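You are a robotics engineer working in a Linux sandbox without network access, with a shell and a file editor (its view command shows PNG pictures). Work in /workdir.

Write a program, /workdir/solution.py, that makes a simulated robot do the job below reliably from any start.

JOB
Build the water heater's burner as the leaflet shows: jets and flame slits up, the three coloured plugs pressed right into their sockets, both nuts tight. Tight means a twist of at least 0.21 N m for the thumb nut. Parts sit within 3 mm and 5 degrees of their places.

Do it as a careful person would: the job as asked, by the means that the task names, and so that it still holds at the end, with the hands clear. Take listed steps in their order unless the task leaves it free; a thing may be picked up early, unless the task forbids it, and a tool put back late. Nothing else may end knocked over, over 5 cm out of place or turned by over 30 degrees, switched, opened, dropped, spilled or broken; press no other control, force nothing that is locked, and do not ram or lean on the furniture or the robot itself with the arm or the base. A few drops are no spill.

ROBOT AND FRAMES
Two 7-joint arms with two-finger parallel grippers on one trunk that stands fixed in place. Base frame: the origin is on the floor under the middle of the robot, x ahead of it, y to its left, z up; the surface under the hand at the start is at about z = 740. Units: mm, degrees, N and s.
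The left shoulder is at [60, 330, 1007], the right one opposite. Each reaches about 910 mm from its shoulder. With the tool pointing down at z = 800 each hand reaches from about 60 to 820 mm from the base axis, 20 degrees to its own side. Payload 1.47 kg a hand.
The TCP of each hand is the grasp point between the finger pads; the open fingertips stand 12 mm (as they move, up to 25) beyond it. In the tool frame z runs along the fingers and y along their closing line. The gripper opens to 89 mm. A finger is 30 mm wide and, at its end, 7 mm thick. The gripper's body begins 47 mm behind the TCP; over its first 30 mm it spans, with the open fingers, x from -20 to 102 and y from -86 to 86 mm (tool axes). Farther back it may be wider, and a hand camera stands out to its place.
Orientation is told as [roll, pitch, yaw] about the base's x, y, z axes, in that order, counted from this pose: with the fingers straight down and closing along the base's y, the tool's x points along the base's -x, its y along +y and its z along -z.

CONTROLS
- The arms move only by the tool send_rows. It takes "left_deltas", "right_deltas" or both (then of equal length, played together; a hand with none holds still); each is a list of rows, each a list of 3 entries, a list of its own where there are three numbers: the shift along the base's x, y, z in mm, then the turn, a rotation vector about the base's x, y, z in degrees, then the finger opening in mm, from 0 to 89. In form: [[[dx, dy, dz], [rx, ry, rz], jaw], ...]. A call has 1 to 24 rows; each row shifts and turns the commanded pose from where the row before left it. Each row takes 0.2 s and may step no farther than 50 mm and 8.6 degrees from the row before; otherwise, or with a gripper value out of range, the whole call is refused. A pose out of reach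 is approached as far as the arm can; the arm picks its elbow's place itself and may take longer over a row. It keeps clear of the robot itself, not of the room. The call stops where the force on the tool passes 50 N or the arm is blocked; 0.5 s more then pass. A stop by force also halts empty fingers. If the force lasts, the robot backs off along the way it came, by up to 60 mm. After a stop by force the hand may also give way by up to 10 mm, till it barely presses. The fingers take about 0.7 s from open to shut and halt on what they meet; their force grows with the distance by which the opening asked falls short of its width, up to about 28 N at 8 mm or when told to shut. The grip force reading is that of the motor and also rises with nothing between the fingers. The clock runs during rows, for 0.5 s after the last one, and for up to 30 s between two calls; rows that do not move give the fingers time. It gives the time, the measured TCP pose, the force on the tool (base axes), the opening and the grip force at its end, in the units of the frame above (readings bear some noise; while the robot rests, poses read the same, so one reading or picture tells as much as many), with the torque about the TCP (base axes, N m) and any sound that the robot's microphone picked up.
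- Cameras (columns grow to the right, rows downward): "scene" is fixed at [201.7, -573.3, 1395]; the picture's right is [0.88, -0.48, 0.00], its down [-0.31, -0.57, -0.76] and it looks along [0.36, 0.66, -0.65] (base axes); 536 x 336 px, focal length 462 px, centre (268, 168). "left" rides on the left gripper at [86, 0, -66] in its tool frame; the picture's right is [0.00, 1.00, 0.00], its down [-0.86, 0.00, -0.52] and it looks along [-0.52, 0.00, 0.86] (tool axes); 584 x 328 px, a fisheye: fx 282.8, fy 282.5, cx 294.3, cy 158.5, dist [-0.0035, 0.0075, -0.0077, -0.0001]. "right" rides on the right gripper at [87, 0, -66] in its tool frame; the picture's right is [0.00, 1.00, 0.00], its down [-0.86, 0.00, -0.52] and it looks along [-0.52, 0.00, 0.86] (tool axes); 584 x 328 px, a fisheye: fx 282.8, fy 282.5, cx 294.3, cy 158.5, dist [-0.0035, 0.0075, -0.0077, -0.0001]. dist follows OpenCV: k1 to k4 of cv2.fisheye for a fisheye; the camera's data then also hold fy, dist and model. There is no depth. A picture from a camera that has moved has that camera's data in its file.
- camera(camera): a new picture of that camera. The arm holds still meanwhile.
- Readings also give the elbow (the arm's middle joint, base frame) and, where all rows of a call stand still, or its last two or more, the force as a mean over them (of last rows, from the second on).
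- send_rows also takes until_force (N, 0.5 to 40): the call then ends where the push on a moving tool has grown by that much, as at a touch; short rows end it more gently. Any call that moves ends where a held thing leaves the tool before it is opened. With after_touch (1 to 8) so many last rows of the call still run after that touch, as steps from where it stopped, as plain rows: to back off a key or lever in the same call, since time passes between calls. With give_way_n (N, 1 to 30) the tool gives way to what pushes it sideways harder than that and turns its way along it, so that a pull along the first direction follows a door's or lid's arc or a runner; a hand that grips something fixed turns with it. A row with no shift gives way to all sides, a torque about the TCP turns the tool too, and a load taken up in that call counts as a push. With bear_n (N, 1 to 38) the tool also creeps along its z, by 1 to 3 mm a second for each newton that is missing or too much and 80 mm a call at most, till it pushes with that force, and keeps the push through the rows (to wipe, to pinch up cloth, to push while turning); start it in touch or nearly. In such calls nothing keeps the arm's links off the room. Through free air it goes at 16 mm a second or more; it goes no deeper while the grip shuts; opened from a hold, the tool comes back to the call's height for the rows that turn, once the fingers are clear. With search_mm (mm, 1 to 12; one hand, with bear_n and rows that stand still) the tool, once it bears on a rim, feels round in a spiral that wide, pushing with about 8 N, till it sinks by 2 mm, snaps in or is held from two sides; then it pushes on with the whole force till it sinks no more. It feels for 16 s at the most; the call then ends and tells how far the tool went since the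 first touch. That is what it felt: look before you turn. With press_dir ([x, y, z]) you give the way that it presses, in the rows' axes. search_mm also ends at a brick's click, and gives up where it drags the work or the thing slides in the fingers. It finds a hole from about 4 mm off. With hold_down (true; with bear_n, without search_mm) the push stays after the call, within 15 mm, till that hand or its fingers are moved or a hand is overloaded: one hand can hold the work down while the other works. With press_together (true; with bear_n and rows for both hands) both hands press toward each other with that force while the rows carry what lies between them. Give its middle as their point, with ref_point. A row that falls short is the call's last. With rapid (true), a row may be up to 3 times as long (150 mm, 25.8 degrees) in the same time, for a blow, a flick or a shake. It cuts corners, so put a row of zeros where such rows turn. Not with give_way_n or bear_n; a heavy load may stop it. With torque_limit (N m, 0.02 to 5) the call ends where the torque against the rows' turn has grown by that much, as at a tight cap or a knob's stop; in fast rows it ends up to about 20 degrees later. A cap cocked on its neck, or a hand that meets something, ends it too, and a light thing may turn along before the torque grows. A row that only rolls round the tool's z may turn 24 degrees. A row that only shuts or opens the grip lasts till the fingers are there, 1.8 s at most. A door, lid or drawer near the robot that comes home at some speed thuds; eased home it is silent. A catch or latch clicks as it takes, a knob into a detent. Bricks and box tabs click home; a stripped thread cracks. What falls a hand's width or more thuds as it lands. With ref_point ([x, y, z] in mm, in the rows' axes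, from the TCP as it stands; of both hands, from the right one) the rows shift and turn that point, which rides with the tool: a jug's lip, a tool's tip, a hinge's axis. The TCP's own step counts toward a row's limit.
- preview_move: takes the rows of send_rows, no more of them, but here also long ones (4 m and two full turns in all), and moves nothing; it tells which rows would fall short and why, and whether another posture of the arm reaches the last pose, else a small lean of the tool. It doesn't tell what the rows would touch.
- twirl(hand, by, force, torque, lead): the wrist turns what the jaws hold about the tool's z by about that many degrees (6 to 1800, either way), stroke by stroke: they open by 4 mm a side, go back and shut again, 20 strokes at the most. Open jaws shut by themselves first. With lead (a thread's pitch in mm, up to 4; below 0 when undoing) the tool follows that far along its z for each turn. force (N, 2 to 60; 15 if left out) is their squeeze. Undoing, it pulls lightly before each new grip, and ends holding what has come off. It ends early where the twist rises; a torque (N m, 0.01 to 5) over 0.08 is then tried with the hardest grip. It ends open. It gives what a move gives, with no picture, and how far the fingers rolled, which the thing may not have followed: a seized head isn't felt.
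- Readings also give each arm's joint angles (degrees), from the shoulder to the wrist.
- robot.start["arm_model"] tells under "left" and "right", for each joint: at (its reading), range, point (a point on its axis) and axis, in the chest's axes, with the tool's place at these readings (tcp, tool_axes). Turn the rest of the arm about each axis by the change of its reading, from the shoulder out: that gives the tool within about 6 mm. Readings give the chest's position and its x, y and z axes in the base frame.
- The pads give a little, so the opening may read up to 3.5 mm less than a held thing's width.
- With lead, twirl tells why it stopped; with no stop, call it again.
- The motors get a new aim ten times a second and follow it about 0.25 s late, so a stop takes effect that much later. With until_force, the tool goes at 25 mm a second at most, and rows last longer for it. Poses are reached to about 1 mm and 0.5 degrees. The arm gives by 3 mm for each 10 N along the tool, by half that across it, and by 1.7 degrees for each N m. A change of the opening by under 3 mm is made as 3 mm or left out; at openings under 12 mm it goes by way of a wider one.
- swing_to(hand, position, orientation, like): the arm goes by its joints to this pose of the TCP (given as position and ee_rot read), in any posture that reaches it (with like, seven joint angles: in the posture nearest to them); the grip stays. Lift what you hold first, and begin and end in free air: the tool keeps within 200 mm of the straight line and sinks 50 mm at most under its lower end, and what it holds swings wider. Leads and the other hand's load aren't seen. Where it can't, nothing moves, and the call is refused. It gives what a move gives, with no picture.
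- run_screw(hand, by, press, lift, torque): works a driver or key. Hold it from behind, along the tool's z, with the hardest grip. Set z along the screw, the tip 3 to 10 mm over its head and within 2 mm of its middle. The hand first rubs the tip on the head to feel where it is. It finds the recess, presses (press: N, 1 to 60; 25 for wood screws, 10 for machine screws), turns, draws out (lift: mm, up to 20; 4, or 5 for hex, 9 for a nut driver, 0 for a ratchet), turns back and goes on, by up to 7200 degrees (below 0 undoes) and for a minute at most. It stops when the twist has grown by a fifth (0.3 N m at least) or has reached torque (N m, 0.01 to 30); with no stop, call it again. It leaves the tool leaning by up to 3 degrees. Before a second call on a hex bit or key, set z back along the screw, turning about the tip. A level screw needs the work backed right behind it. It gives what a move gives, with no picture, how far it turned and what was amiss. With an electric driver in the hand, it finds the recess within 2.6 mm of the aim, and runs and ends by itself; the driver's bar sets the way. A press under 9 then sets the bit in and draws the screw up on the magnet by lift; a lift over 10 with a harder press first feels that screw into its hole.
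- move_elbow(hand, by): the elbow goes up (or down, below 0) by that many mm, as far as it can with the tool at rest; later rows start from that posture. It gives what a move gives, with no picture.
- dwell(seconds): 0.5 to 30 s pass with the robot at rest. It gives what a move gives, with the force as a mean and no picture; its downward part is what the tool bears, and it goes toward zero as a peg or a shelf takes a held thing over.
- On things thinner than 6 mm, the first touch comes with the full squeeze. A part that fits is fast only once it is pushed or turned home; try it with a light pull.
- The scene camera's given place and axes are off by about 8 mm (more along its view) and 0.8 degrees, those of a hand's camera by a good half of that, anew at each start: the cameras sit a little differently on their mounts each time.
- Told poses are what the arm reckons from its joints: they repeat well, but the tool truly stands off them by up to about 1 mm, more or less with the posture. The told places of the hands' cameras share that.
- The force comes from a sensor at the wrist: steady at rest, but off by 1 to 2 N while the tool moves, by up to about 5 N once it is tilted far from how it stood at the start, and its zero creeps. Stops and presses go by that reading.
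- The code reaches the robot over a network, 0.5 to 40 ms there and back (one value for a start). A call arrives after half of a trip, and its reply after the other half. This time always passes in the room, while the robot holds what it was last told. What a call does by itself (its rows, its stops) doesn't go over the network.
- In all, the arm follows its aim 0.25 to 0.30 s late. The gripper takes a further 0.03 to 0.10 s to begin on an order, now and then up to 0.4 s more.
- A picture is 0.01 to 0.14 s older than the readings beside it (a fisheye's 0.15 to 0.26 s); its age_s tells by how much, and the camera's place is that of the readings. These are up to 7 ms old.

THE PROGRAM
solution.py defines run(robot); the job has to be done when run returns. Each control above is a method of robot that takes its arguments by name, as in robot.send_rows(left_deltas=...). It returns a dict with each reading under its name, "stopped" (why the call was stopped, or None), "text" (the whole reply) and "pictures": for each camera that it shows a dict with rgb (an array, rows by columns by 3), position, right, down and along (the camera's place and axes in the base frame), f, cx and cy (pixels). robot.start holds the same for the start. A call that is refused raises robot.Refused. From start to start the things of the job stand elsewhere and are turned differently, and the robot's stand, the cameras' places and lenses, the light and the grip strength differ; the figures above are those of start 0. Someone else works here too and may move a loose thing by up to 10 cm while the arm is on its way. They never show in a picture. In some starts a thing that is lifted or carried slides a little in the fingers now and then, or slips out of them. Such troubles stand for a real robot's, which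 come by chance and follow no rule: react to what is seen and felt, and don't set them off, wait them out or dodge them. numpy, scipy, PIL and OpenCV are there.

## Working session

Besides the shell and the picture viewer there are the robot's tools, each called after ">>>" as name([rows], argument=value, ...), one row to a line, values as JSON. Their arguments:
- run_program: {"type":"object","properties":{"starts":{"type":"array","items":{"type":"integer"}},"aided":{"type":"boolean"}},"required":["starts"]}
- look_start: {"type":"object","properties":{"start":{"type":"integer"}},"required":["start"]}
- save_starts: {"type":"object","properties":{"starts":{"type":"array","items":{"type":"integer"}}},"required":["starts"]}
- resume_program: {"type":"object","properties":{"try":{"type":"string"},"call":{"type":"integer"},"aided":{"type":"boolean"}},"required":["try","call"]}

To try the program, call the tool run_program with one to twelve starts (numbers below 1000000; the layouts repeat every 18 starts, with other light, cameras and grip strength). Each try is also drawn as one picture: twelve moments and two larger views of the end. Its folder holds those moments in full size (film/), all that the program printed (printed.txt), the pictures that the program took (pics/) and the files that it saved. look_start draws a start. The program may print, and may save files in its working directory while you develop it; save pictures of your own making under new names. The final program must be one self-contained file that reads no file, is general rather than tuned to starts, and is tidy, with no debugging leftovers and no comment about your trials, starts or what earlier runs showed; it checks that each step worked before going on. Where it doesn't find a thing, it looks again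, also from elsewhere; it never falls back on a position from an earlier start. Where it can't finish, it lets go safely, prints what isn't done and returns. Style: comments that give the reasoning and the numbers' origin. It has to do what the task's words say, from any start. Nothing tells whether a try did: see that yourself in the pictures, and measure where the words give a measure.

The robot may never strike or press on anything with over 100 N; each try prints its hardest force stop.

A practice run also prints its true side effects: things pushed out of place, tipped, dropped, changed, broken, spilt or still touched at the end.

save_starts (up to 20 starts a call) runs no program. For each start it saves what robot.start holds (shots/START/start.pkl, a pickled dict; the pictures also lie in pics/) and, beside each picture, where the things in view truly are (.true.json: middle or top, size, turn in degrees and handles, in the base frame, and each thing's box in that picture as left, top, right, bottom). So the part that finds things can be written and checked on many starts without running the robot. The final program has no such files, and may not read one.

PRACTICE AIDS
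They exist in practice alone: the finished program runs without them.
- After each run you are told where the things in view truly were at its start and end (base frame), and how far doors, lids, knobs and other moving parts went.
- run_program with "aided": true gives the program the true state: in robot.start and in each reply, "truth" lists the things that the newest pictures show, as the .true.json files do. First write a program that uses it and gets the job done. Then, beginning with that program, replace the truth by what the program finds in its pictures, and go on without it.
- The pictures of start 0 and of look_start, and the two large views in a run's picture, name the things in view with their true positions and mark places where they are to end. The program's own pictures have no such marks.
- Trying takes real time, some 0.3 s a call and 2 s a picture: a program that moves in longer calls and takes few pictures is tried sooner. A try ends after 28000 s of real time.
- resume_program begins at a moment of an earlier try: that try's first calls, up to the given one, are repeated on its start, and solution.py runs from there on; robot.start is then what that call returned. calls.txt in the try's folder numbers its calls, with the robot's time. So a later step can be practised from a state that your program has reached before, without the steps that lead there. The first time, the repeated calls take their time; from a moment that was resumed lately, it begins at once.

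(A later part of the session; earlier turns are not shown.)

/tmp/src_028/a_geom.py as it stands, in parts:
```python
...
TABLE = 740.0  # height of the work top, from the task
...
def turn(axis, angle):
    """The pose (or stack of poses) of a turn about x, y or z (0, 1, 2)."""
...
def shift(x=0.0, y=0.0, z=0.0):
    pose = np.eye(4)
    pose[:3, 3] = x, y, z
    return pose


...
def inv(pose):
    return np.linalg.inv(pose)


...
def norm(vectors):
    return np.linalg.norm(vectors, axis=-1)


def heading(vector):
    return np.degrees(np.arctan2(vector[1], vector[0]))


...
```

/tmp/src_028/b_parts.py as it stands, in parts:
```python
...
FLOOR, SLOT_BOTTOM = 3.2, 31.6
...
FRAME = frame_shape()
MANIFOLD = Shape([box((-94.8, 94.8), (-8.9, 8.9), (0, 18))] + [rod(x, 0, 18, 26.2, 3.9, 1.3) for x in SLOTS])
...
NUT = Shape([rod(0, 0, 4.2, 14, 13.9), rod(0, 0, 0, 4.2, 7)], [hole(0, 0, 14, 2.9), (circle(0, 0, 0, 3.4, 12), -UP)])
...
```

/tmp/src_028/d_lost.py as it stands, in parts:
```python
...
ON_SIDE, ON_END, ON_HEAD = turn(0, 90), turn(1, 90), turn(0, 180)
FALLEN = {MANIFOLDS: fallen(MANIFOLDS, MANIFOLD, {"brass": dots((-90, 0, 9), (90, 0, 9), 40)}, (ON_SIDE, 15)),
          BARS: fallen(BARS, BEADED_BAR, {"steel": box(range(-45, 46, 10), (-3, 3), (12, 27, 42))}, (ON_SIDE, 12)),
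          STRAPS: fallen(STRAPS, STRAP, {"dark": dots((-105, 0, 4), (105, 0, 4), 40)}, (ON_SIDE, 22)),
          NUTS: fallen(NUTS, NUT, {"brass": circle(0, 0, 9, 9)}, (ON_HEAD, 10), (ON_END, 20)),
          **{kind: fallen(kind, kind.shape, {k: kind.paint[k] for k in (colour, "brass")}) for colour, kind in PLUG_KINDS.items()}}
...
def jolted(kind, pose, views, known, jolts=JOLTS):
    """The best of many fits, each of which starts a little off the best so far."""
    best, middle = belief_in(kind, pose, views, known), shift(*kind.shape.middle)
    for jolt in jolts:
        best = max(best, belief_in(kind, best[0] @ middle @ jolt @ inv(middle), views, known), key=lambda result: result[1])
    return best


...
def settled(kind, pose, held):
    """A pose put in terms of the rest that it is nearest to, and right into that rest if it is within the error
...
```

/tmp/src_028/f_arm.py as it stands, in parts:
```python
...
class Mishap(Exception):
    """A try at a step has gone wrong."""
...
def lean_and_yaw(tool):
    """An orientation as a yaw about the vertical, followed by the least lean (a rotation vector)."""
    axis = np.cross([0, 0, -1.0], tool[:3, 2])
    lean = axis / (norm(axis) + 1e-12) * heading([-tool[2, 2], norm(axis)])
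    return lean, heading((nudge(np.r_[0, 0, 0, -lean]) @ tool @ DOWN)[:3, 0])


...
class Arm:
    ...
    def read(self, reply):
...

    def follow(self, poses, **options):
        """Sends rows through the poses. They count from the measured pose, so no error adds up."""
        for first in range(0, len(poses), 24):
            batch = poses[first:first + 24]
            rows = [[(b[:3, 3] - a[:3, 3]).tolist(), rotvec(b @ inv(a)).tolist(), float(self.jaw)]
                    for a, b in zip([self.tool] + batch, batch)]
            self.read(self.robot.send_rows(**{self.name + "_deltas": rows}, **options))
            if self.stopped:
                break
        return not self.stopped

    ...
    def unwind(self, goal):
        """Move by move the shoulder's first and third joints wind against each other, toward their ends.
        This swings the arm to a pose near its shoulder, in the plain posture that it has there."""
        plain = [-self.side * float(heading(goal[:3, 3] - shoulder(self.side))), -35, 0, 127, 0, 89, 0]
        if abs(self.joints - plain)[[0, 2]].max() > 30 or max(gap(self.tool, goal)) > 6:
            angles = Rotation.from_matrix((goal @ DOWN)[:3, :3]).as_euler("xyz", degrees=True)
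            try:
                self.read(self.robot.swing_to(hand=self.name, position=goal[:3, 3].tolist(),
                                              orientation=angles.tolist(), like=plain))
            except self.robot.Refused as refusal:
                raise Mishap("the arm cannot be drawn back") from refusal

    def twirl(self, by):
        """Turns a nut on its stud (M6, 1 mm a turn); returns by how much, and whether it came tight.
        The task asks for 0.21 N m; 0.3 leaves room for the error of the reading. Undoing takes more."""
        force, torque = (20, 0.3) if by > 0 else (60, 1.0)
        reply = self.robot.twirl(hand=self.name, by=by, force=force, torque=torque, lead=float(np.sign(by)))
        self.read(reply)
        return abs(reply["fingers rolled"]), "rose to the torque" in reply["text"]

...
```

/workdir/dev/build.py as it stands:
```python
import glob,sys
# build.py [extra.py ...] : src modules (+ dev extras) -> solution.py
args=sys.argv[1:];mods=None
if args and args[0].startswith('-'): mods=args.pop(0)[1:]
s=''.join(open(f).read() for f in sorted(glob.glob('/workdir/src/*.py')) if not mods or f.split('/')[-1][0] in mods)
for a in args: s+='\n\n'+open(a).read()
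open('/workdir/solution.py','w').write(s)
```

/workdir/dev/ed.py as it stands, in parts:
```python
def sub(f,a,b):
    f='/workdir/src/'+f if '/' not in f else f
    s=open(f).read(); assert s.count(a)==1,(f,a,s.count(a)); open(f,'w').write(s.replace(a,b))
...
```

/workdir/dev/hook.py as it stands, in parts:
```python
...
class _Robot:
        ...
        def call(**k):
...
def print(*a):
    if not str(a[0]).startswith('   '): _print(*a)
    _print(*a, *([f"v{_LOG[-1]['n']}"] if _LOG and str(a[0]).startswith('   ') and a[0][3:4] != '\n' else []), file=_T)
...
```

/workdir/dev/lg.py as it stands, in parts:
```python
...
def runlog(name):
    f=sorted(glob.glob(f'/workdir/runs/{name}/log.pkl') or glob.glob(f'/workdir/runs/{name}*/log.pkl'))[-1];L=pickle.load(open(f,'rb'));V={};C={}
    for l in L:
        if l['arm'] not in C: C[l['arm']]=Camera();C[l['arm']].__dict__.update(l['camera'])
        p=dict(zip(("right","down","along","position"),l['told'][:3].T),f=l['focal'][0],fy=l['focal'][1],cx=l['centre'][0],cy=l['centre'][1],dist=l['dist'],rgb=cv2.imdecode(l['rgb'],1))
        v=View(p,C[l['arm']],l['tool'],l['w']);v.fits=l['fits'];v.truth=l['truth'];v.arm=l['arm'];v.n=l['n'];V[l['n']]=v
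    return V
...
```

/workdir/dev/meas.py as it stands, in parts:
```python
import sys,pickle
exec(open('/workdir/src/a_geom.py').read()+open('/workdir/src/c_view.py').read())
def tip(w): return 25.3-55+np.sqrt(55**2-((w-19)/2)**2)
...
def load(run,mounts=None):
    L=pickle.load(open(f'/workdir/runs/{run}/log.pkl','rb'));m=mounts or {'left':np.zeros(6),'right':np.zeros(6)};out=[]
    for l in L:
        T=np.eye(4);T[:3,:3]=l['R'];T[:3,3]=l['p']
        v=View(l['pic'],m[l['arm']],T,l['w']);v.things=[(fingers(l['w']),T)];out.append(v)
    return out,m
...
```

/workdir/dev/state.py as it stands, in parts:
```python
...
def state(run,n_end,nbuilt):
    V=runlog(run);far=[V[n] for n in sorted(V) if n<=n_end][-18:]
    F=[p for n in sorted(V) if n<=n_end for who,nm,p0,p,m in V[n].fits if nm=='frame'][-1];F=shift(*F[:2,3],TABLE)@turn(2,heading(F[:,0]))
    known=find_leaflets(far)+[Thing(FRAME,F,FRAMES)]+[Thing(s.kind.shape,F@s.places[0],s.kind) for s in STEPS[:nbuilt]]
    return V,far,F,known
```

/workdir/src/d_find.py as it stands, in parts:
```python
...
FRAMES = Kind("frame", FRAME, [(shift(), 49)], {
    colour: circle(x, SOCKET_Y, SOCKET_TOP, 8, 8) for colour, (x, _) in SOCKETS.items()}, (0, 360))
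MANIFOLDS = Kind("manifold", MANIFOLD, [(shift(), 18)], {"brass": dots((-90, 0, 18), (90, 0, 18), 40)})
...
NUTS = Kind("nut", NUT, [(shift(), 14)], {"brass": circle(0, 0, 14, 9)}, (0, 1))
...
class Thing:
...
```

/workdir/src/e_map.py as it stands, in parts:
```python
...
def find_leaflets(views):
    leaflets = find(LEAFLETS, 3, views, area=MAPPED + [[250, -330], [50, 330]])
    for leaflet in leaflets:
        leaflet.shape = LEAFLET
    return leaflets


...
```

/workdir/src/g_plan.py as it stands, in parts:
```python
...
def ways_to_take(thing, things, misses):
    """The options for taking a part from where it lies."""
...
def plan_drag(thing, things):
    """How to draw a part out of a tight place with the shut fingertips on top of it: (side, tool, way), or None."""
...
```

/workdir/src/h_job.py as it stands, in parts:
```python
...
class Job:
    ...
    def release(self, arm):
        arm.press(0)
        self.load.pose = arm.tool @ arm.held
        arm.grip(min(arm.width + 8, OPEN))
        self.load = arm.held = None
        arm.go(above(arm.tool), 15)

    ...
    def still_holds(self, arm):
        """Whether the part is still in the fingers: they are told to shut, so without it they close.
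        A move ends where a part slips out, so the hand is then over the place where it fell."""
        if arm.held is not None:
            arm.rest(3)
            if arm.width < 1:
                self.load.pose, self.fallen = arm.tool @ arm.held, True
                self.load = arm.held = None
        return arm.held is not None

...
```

```bash
cd /workdir; cat dev/state.py dev/mk_resume.py dev/x_drops.py dev/x_test.py dev/hook.py; cat /tmp/x_resume.py | cut -c1-200; ls runs | tail -20
```

```text
exec(open('/workdir/dev/lg.py').read().split("if __name__")[0])
import re
def state(run,n_end,nbuilt):
    V=runlog(run);far=[V[n] for n in sorted(V) if n<=n_end][-18:]
    F=[p for n in sorted(V) if n<=n_end for who,nm,p0,p,m in V[n].fits if nm=='frame'][-1];F=shift(*F[:2,3],TABLE)@turn(2,heading(F[:,0]))
    known=find_leaflets(far)+[Thing(FRAME,F,FRAMES)]+[Thing(s.kind.shape,F@s.places[0],s.kind) for s in STEPS[:nbuilt]]
    return V,far,F,known
# mk_resume.py RUN:call:nbuilt[:x,y,z] ... -> /tmp/x_resume.py (state of the job at these moments, for resume_program)
exec(open('/workdir/dev/state.py').read())
S={}
for a in sys.argv[1:]:
    run,call,nb,*lost=a.split(':');call=int(call);V=runlog(run)
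    F=[p for n in sorted(V) if n<=call for who,nm,p0,p,m in V[n].fits if nm=='frame'][-1]
    t=float(open(glob.glob(f'/workdir/runs/{run}/calls.txt')[0]).read().split(f'\n{call} ')[1].split()[0])
    S[t]=dict(F=F.tolist(),nb=int(nb),lost=lost and [float(x) for x in lost[0].split(',')],cam={v.arm:(v.mount.tolist(),v.camera.table.tolist()) for v in V.values()})
open('/tmp/x_resume.py','w').write('_S = '+repr(S)+'''
_install = Job.install
def _begin(self):
    t = self.arms[1].robot.start['t']; s = _S[min(_S, key=lambda k: abs(k - t))]
    for arm in self.arms.values():
        arm.camera.mount[:] = s['cam'][arm.name][0]; arm.camera.table = np.array(s['cam'][arm.name][1]); arm.grip(OPEN)
        arm.go(above(arm.tool))
    self.frame = Thing(FRAME, np.array(s['F']), FRAMES); self.set_frame(self.frame.pose); self.things = [self.frame]; self.surveys = 1
    for step in STEPS[:s['nb']]:
        th = Thing(step.kind.shape, self.frame.pose @ step.places[0], step.kind); th.handled = True
        self.built[th], self.done[step] = step.places[0], th; self.things.append(th)
    self.free_hands(); self.survey()
    if s['lost']:
        def once(self, step):
            Job.install = _install
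            self.part = Thing(step.kind.shape, shift(*s['lost']), step.kind); self.part.handled = True
            raise Mishap('resumed')
        Job.install = once
Job.begin = _begin
''')
# practice only: opens the fingers at a random moment of the carry, and records where the part lands
_D = dict(left=None, rng=None)
_follow = Arm.follow
def _follow2(self, poses, **o):
    if _D['left'] is None or self.held is None or self.jaw != 0 or gap(self.tool, poses[-1])[0] < 2:
        return _follow(self, poses, **o)
    if o.get('until_force') in (7, 3): _D['left'] = None; return _follow(self, poses, **o)
    k = _D['left']
    if k >= len(poses):
        _D['left'] -= len(poses); return _follow(self, poses, **o)
    _D['left'] = None
    batch = (poses + poses[-1:] * 2)[:k + 2]
    if len(batch) > 24: _follow(self, batch[:-4], **o); k -= len(batch) - 4; batch = batch[-4:]
    rows = [[(b[:3, 3] - a[:3, 3]).tolist(), rotvec(b @ inv(a)).tolist(), float(min(self.width + 8, 89) if i >= k else 0)] for i, (a, b) in enumerate(zip([self.tool] + batch, batch))]
    self.read(self.robot.send_rows(**{self.name + "_deltas": rows}, **o))
    self.grip(0); self.stopped = 'dropped on purpose'; _D['at'] = self.tool[:3, 3].copy()
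    print('   DROP at', self.tool[:3, 3].round())
    return False
Arm.follow = _follow2
# practice only: arms the artificial drops in the real run, and tells the truth after each seek
_P = dict(manifold=0, bar=0, strap=0, nut=0, white=0, blue=0, red=0)
_TN = {'bar': 'burner bar', 'nut': 'thumb nut', 'strap': 'clamp strap', 'manifold': 'jet manifold', 'white': 'spark plug', 'blue': 'pilot nozzle', 'red': 'flame probe'}
_complete, _seek, _run0 = Job.complete, Job.seek, run
def _complete2(self, step, *a):
    rng = _D['rng']
    _D['left'] = int(rng.integers(6, 36)) if rng.random() < _P[step.kind.name] else None
    try: return _complete(self, step, *a)
    finally: _D['left'] = None
def _seek2(self, step, views, untouched):
    _D['left'] = None
    _seek(self, step, views, untouched)
    T = {}
    for l in _LOG[-22:]:
        for t in (l['truth']['things'] if isinstance(l['truth'], dict) else l['truth'] or []):
            if t['name'] == _TN[step.kind.name]: T[tuple(t['centre'])] = t
    if self.part and T:
        c = apply(self.part.pose, self.part.shape.middle); t = min(T.values(), key=lambda t: norm(c - t['centre']))
        print('   TRUE', t['centre'], t['tilt'], t['foot_top_z'], 'off', round(norm(c - t['centre']), 1), 'up', self.part.pose[2, :3].round(2).tolist(), 'in frame', apply(inv(self.frame.pose), c).round())
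Job.complete, Job.seek = _complete2, _seek2
def run(robot):
    _D["rng"] = np.random.default_rng(int(1000 * sum(robot.start["left_position"])) % 99991)
    _run0(robot)
import pickle, time as _time
np.set_printoptions(precision=1, suppress=True, linewidth=200)
_LOG = []; NEEDED = {FRAMES: 1, **PARTS}
_run, _fit = run, fit
class _Robot:
    def __init__(s, r): s.r, s.start, s.n, s.job = r, r.start, 0, None; s.Refused = r.Refused
    def __getattr__(s, name):
        f = getattr(s.r, name)
        def call(**k):
            r = f(**k); s.n += 1
            if name == 'camera':
                s.truth = r.get('truth')
            else:
                a = k.get('hand') or ('left' if 'left_deltas' in k else 'right')
                o = {x: y for x, y in k.items() if 'deltas' not in x}
                rows = k.get(a + '_deltas', [])
                d = np.sum([x[0] for x in rows], 0) if rows else ''
                _T.write(f"  #{s.n} {a[0]} {name[:5]} n{len(rows)} d{d} j{rows[-1][2] if rows else ''} {o} -> p{np.array(r[a+'_position'])} F{np.array(r[a+'_ft_force'])} T{np.array(r[a+'_ft_torque']).round(2).tolist()} w{r[a+'_grip_width']} {(r['stopped'] or '').split('hand): ')[-1][:75]}{' q%s' % np.array(r[a+'_joint angles']).astype(int) if len(rows) > 14 or not rows else ''}\n")
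                ex = [l for l in r['text'].split('\n') if not l.startswith(('left_', 'right_', 't:', 'chest', 'picture')) and 'joints allow' not in l and not l.startswith(('stops so far', 'stopped in'))]
                if ex: _T.write('      ' + ' | '.join(ex)[:600] + '\n')
            return r
        return call
_T = open('trace.txt', 'w', buffering=1)
_print = print
def print(*a):
    if not str(a[0]).startswith('   '): _print(*a)
    _print(*a, *([f"v{_LOG[-1]['n']}"] if _LOG and str(a[0]).startswith('   ') and a[0][3:4] != '\n' else []), file=_T)
_look = Arm.look
def _look2(self):
    v = _look(self); v.n = self.robot.n
    v.pic = None
    if self.held is not None and self.robot.truth:
        tr = self.robot.truth; tr = tr['things'] if isinstance(tr, dict) else tr
        c = apply(self.tool @ self.held, [0, 0, 0])
        ts = [t for t in tr if t['name'].split()[-1] in ('bar', 'nut', 'strap', 'manifold', 'plug', 'nozzle') or t['name'] == 'flame probe']
        if ts:
            t = min(ts, key=lambda t: norm(np.array(t['centre']) - c - [0, 0, 15]))
            _T.write(f"  tru {t['name']} in tool {apply(inv(self.tool), t['centre'])} size {t.get('size')}\n")
    _LOG.append(dict(n=v.n, arm=self.name, rgb=v.rgb, told=v.told, focal=v.focal, centre=v.centre, dist=v.dist, tool=v.tool, w=v.opening, camera=v.camera.__dict__, truth=self.robot.truth, fits=[]))
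    return v
Arm.look = _look2
def _name(shape):
    return next((k.name for k in NEEDED if k.shape is shape), None)
def fit(shape, pose, views, *a, **k):
    p, m = _fit(shape, pose, views, *a, **k)
    import sys
    who = sys._getframe(1).f_code.co_name
    if who == 'inspect':
        f = _LOG[-1]['fits']
        if not f or f[0][4] < m: f[:] = [(who, _name(shape), pose, p, m)]
    elif who not in ('find', '<listcomp>', '<genexpr>', 'look_closely', 'pick', 'belief_in'):
        d = inv(pose) @ p
        if who != 'check_load': _T.write(f"  fit {who} {_name(shape)} v{[v.n for v in views]} match {m:.2f} moved {(p-pose)[:3,3]} rot {rotvec(d)} at {p[:3,3]}\n")
        for l in _LOG:
            if l['n'] == views[0].n: l['fits'].append((who, _name(shape), pose, p, m))
    return p, m
_lc = look_closely
def look_closely(thing, views, *a):
    p, m = _lc(thing, views, *a); _LOG[-1]['fits'].append(('pick', thing.kind.name, thing.pose, p, m)); return p, m
def run(robot):
    t0 = _time.time()
    try: _run(_Robot(robot))
    except Exception as e:
        import traceback; print(repr(e), [f'{f.name}:{f.lineno}' for f in traceback.extract_tb(e.__traceback__)][2:])
    finally:
        for l in _LOG: l['rgb'] = cv2.imencode('.png', l['rgb'])[1]
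        pickle.dump(_LOG, open('log.pkl', 'wb')); print('real s', round(_time.time() - t0))
_S = {819.8: {'F': [[0.08696955135410073, 0.9962108392722421, -0.0005107384469883037, 542.9112591896748], [-0.9962098858502534, 0.0869702016933209, 0.0014308569625214307, 51.69739812118655], [0.001469
_install = Job.install
def _begin(self):
    t = self.arms[1].robot.start['t']; s = _S[min(_S, key=lambda k: abs(k - t))]
    for arm in self.arms.values():
        arm.camera.mount[:] = s['cam'][arm.name][0]; arm.camera.table = np.array(s['cam'][arm.name][1]); arm.grip(OPEN)
        arm.go(above(arm.tool))
    self.frame = Thing(FRAME, np.array(s['F']), FRAMES); self.set_frame(self.frame.pose); self.things = [self.frame]; self.surveys = 1
    for step in STEPS[:s['nb']]:
        th = Thing(step.kind.shape, self.frame.pose @ step.places[0], step.kind); th.handled = True
        self.built[th], self.done[step] = step.places[0], th; self.things.append(th)
    self.free_hands(); self.survey()
    if s['lost']:
        def once(self, step):
            Job.install = _install
            self.part = Thing(step.kind.shape, shift(*s['lost']), step.kind); self.part.handled = True
            raise Mishap('resumed')
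        Job.install = once
Job.begin = _begin
026_start31
026_start5
026_start9
027_start1
027_start2
027_start22
027_start25
027_start3
027_start31
027_start5
027_start9
028_start10
028_start12
028_start14
028_start15
028_start7
028_start8
029_start7
030_start8
031_start8
```

```bash
cd /workdir; export OPENBLAS_NUM_THREADS=1; cat > /tmp/t.py <<'E'
exec(open('/workdir/dev/state.py').read())
V8=runlog('028_start8')
F=[p for n in sorted(V8) if n<=799 for who,nm,p0,p,m in V8[n].fits if nm=='frame'][-1];F=shift(*F[:2,3],TABLE)@turn(2,heading(F[:,0]))
V=runlog('031_start8');far=[V[n] for n in sorted(V) if n<=1300][-18:]
known=find_leaflets(far)+[Thing(FRAME,F,FRAMES)]
cl=[V[n] for n in sorted(V) if 1305<=n<=1318];print([v.n for v in cl],[v.n for v in far])
best=max((jolted(FALLEN[NUTS],shift(547,-72.6,757.3)@turn(2,a)@ON_END@shift(z=-7),cl,known) for a in (17,107,197,287)),key=lambda r:r[1])
p=settled(FALLEN[NUTS],best[0],best[0]);print(best[1],inv(F)@p)
th=Thing(NUT,p,NUTS)
import time
for extra in ([],[Thing(MANIFOLD,F@shift(z=FLOOR),MANIFOLDS)]):
    t0=time.time();o=ways_to_take(th,known+extra,[]);print(len(o),[(round(c,1),s,g.stage,round(norm(lean_and_yaw(p@g.tool)[0]))) for c,s,g,_ in o[:5]],time.time()-t0)
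    t0=time.time();d=plan_drag(th,known+extra);print(d and (d[0],inv(F)[:3,:3]@d[2]),time.time()-t0)
E
python3 /tmp/t.py; python3 dev/build.py dev/x_drops.py dev/x_test.py /tmp/x_resume.py dev/hook.py
```

```text
[1305, 1309, 1312, 1315, 1318] [1245, 1248, 1253, 1256, 1259, 1262, 1265, 1268, 1271, 1274, 1277, 1281, 1284, 1287, 1290, 1293, 1296, 1299]
0.3423858117792952 [[  0.03  -0.98  -0.19 -79.44]
 [ -0.01  -0.19   0.98 -37.14]
 [ -1.    -0.03  -0.02  17.52]
 [  0.     0.     0.     1.  ]]
0 [] 0.4774312973022461
(1, array([13.78,  5.94,  0.  ])) 0.592780590057373
0 [] 0.6155948638916016
(1, array([13.78,  5.94,  0.  ])) 0.7464320659637451
```

>>> resume_program(try="028_start14", call=1046, aided=true)

```text
start 14: the program ran to its end; ended at 2311 s after 152 calls; force stops 0; side effects: none; picture: runs/032_start14/film.png
truly, at the start (base frame, mm): burner frame middle [555.0, -50.0, 794.0], turned -90.0 degrees; jet manifold middle [673.0, -49.0, 753.0], turned -94.0 degrees; burner bar middle [415.0, 189.0, 775.0], turned -105.0 degrees; burner bar middle [406.0, 156.0, 775.0], turned -105.0 degrees; burner bar middle [398.0, 123.0, 775.0], turned -105.0 degrees; burner bar middle [532.0, -262.0, 775.0], turned -74.0 degrees; burner bar middle [541.0, -295.0, 775.0], turned -74.0 degrees; burner bar middle [551.0, -327.0, 775.0], turned -74.0 degrees; clamp strap middle [741.0, 2.0, 756.0], turned -89.0 degrees; thumb nut middle [512.0, 204.0, 747.0], turned 85.0 degrees; thumb nut middle [602.0, 116.0, 747.0], turned 104.0 degrees; pilot nozzle middle [370.0, -54.0, 747.0], turned -122.0 degrees; spark plug middle [705.0, -239.0, 747.0], turned 62.0 degrees; flame probe middle [390.0, -276.0, 747.0], turned 125.0 degrees; vinegar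 bottle middle [448.0, 310.0, 793.0], turned -90.0 degrees; slotted block middle [406.0, 156.0, 751.0], turned -105.0 degrees
truly, at the end (base frame, mm): burner frame middle [553.0, -49.0, 794.0], turned -90.0 degrees; jet manifold middle [571.0, -49.0, 757.0], turned 90.0 degrees; burner bar middle [571.0, -34.0, 799.0], turned -90.0 degrees; burner bar middle [572.0, -4.0, 799.0], turned -90.0 degrees; burner bar middle [572.0, 26.0, 799.0], turned -91.0 degrees; burner bar middle [571.0, -64.0, 799.0], turned -90.0 degrees; burner bar middle [571.0, -94.0, 799.0], turned -90.0 degrees; burner bar middle [571.0, -124.0, 799.0], turned -90.0 degrees; clamp strap middle [571.0, -48.0, 832.0], turned -90.0 degrees; thumb nut middle [570.0, -162.0, 843.0], turned 46.0 degrees; thumb nut middle [572.0, 64.0, 843.0], turned 87.0 degrees; pilot nozzle middle [492.0, -48.0, 807.0], turned -169.0 degrees; spark plug middle [493.0, -8.0, 807.0], turned -58.0 degrees; flame probe middle [492.0, -88.0, 807.0], turned 157.0 degrees; cruet handle middle [543.0, 475.0, 826.0], turned 90.0 degrees; cruet stand middle [398.0, 475.0, 756.0], turned -90.0 degrees
thumb nut 2: resumed
The burner is built.
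real s 258
```

```bash
cd /workdir; cat dev/sm.sh; dev/sm.sh 032_start14 200 | tail -30; grep -n "twirl" -A1 runs/032_start14/trace.txt | cut -c1-330 | tail -12
```

```text
#!/bin/bash
# sm.sh RUN [width] [skip regex]: summary lines of the trace
for d in /workdir/runs/$1*; do echo "== $d"; grep -v '^  #\|^  fit\|^  tru\|^    \|^ *$' $d/trace.txt | grep -v "${3:-^XXX}" | sed "s/  */ /g; s/\[ /[/g; s/ \]/]/g; s/-0\. /0 /g; s/-0\.\]/0]/g; s/\. / /g; s/\.\]/]/g" | awk '/^ /{printf " |%s",$0;next}{printf "\n%s",$0}' | cut -c1-${2:-900}; echo; done
== /workdir/runs/032_start14
 | survey 1 [-0.9 -0.6] 0.49 v61 | stock [] v61
thumb nut 2
thumb nut 2: resumed | survey 1 [0.4 0] 0.52 v117 | stock [] v117 | seek [569.4 -161.5 849.1] [569.7 -162 848.5] 1 0.52 v130 | TRUE [571.0, -162.0, 849.0] 0 [842.0, 856.0] off 1.4 up [-0.01, -0.01, 1.
The burner is built.
real s 258

115:  #144 r twirl n0 d j {'hand': 'right', 'by': 1800, 'force': 20, 'torque': 0.3, 'lead': 1.0} -> p[ 570.6 -162.   864.3] F[-0.1  1.1 -0.1] T[-0.18, 0.02, 0.02] w40.6  q[ 33  19 -17 109   7  50 159]
116-      fingers rolled: 1200.0 | strokes: 7
117:  #145 r twirl n0 d j {'hand': 'right', 'by': 1800, 'force': 20, 'torque': 0.3, 'lead': 1.0} -> p[ 570.8 -161.9  862. ] F[-0.2  1.1  0. ] T[-0.19, -0.01, 0.02] w38.7  q[ 32  20 -15 110   6  50 161]
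118-      fingers rolled: 900.0 | strokes: 6
119:  #146 r twirl n0 d j {'hand': 'right', 'by': 1800, 'force': 20, 'torque': 0.3, 'lead': 1.0} -> p[ 570.5 -162.2  861.7] F[-0.3  1.3 -0.2] T[-0.22, -0.01, 0.02] w38.7 the twist at the wrist rose to the torque asked for q[ 22  19  -4 110   1  50  83]
120-      fingers rolled: 85.0 | strokes: 3 | stopped: the twist at the wrist rose to the torque asked for
```

>>> resume_program(try="028_start15", call=956, aided=true)

```text
start 15: the program ran to its end; ended at 2419 s after 298 calls; force stops 0; side effects: none; picture: runs/033_start15/film.png
truly, at the start (base frame, mm): burner frame middle [555.0, 50.0, 794.0], turned -90.0 degrees; jet manifold middle [371.0, 39.0, 753.0], turned -104.0 degrees; burner bar middle [557.0, 293.0, 775.0], turned -81.0 degrees; burner bar middle [562.0, 259.0, 775.0], turned -81.0 degrees; burner bar middle [567.0, 226.0, 775.0], turned -81.0 degrees; burner bar middle [539.0, -121.0, 775.0], turned -87.0 degrees; burner bar middle [541.0, -155.0, 775.0], turned -87.0 degrees; burner bar middle [542.0, -188.0, 775.0], turned -87.0 degrees; clamp strap middle [740.0, 37.0, 756.0], turned -90.0 degrees; thumb nut middle [733.0, 214.0, 747.0], turned 128.0 degrees; thumb nut middle [674.0, 212.0, 747.0], turned -42.0 degrees; pilot nozzle middle [680.0, 94.0, 747.0], turned 25.0 degrees; spark plug middle [683.0, -102.0, 747.0], turned -46.0 degrees; flame probe middle [384.0, -219.0, 747.0], turned 41.0 degrees; filter housing middle [593.0, -300.0, 793.0], turned 90.0 degrees; filter housing middle [503.0, -300.0, 793.0], turned 90.0 degrees
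truly, at the end (base frame, mm): burner frame middle [555.0, 49.0, 794.0], turned -90.0 degrees; jet manifold middle [573.0, 49.0, 757.0], turned 90.0 degrees; burner bar middle [573.0, -26.0, 799.0], turned -90.0 degrees; burner bar middle [572.0, 4.0, 799.0], turned -90.0 degrees; burner bar middle [572.0, 34.0, 799.0], turned -90.0 degrees; burner bar middle [573.0, 124.0, 799.0], turned 90.0 degrees; burner bar middle [573.0, 94.0, 799.0], turned 90.0 degrees; burner bar middle [573.0, 64.0, 799.0], turned -91.0 degrees; clamp strap middle [572.0, 48.0, 832.0], turned 90.0 degrees; thumb nut middle [572.0, -64.0, 843.0], turned 98.0 degrees; thumb nut middle [573.0, 162.0, 843.0], turned -114.0 degrees; pilot nozzle middle [494.0, 49.0, 807.0], turned -122.0 degrees; spark plug middle [494.0, 89.0, 807.0], turned 142.0 degrees; flame probe middle [494.0, 9.0, 807.0], turned 153.0 degrees; pepper pot middle [338.0, 415.0, 769.0], turned 90.0 degrees; cruet handle middle [543.0, 575.0, 826.0], turned 90.0 degrees
clamp strap: resumed
The burner is built.
real s 545
```

```bash
cd /workdir; dev/sm.sh 033_start15 1500 | tail -30
```

```text
== /workdir/runs/033_start15
 | survey 1 [0 -1.2] 0.59 v61 | stock [] v61
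clamp strap
clamp strap: resumed | survey 1 [0 0.4] 0.56 v117 | stock [] v117 | seek [578.4 49.6 810.8] [578 50 810.2] 89 0.37 v131 | seek [580.8 47.7 825.1] [582 48.3 828.9] 81 0.27 v146 | seek [572.8 47.5 842.7] [578.8 44.9 849.7] 93 0.2 v161 | seek [819.6 20.3 820.4] [812.6 12 822.6] 93 0.16 v176 | TRUE [578.0, 50.0, 810.0] 89 [776.0, 845.0] off 0.2 up [-0.19, 0.98, 0.02] in frame [-1 5 70] v176 | plan R 9 0 False 19 v176 | pick [-0.7 -1.5 0] 0.3 0.44 v185 | held [-0.1 -0.6 -2.2] 0.4 v191 | held [0 -0.5 1.6] 0.78 v196 | plan L 22 0 True 0 v196 | pick [-6.3 -1.4 0] 3.5 0.57 v210 | held [0.1 -0.4 -0.7] 0.77 v216 | held [0.7 -0.3 -0.4] 0.62 v220 | held [0.9 -0.2 -0.2] 0.61 v224 | touch 0.6 v224 | confirm [-0.4 -0.4 0.4] [-0.6 0 0.2] 0.61 v234
thumb nut 1 | plan L 28 0 True 0 v234 | pick [0 0.7 0] 0.4 0.67 v240 | held [-0.2 0.1 -0.5] 0.69 v246 | held [-0.2 -0.1 -0.5] 0.66 v250 | held [-0.4 0 -0.2] 0.61 v254 | touch 6.6 v254 | turned 2216.0 True v254
thumb nut 2 | plan L 28 0 True 0 v254 | pick [0 0.6 0] 0.4 0.59 v271 | held [-0.2 -0.1 0] 0.75 v277 | held [-0.2 -0.2 0.5] 0.55 v281 | held [-0.2 -0.1 0.1] 0.64 v285 | touch 6.9 v285 | turned 2165.0 True v285
The burner is built.
real s 545
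```

```bash
cd /workdir; export OPENBLAS_NUM_THREADS=1; cp -r src /tmp/src_033; python3 - <<'E'
exec(open('dev/ed.py').read())
sub('h_job.py','''self.load.pose, self.fallen = arm.tool @ arm.held, True''','''self.load.pose = arm.tool @ arm.held''')
sub('f_arm.py','''    def follow(self, poses, **options):
''','''    def call(self, control, **arguments):
        """Runs one of the robot's moves and takes its readings."""
        try:
            reply = control(**arguments)
        except self.robot.Refused as refusal:
            raise Mishap(f"a move was refused ({refusal})") from refusal
        self.read(reply)
        return reply

    def follow(self, poses, **options):
''')
sub('f_arm.py','''self.read(self.robot.send_rows(**{self.name + "_deltas": rows}, **options))''','''self.call(self.robot.send_rows, **{self.name + "_deltas": rows}, **options)''')
sub('f_arm.py','''            try:
                self.read(self.robot.swing_to(hand=self.name, position=goal[:3, 3].tolist(),
                                              orientation=angles.tolist(), like=plain))
            except self.robot.Refused as refusal:
                raise Mishap("the arm cannot be drawn back") from refusal
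''','''            self.call(self.robot.swing_to, hand=self.name, position=goal[:3, 3].tolist(),
                      orientation=angles.tolist(), like=plain)
''')
sub('f_arm.py','''        reply = self.robot.twirl(hand=self.name, by=by, force=force, torque=torque, lead=float(np.sign(by)))
        self.read(reply)
''','''        reply = self.call(self.robot.twirl, hand=self.name, by=by, force=force, torque=torque, lead=float(np.sign(by)))
''')
s=open('src/a_geom.py').read()
open('src/a_geom.py','w').write('''"""Builds the water heater's burner: jet manifold, three plugs, six bars, clamp strap and two thumb nuts.

The hand cameras survey the table, and each thing is found by fitting its shape to the edges in their
pictures. For each part a hand and a grasp are chosen that suit both where it lies and where it goes. It is
found again from close by, checked in the fingers, aimed with part and frame in one picture, and lowered
by feel. A step counts as done once the part is seen in its place, heard to snap home or felt to come tight.
After any mishap the hands are cleared, the table is surveyed anew, and the step is tried again.
"""

'''+s)
E
cat > dev/final.py <<'E'
# final.py: src without the debug lines -> solution.py
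import glob,re
s=''.join(open(f).read() for f in sorted(glob.glob('/workdir/src/*.py')))
s=''.join(l for l in s.splitlines(True) if not l.lstrip().startswith('print("   ') and not l.rstrip().endswith('# debug'))
open('/workdir/solution.py','w').write(s)
E
python3 dev/final.py; python3 -m pyflakes solution.py 2>&1 | head; python3 -c "import solution"; awk '{ if (length>130) n++ } END {print n}' solution.py; python3 dev/build.py dev/hook.py
```

```text
python3.13: No module named pyflakes
8
```

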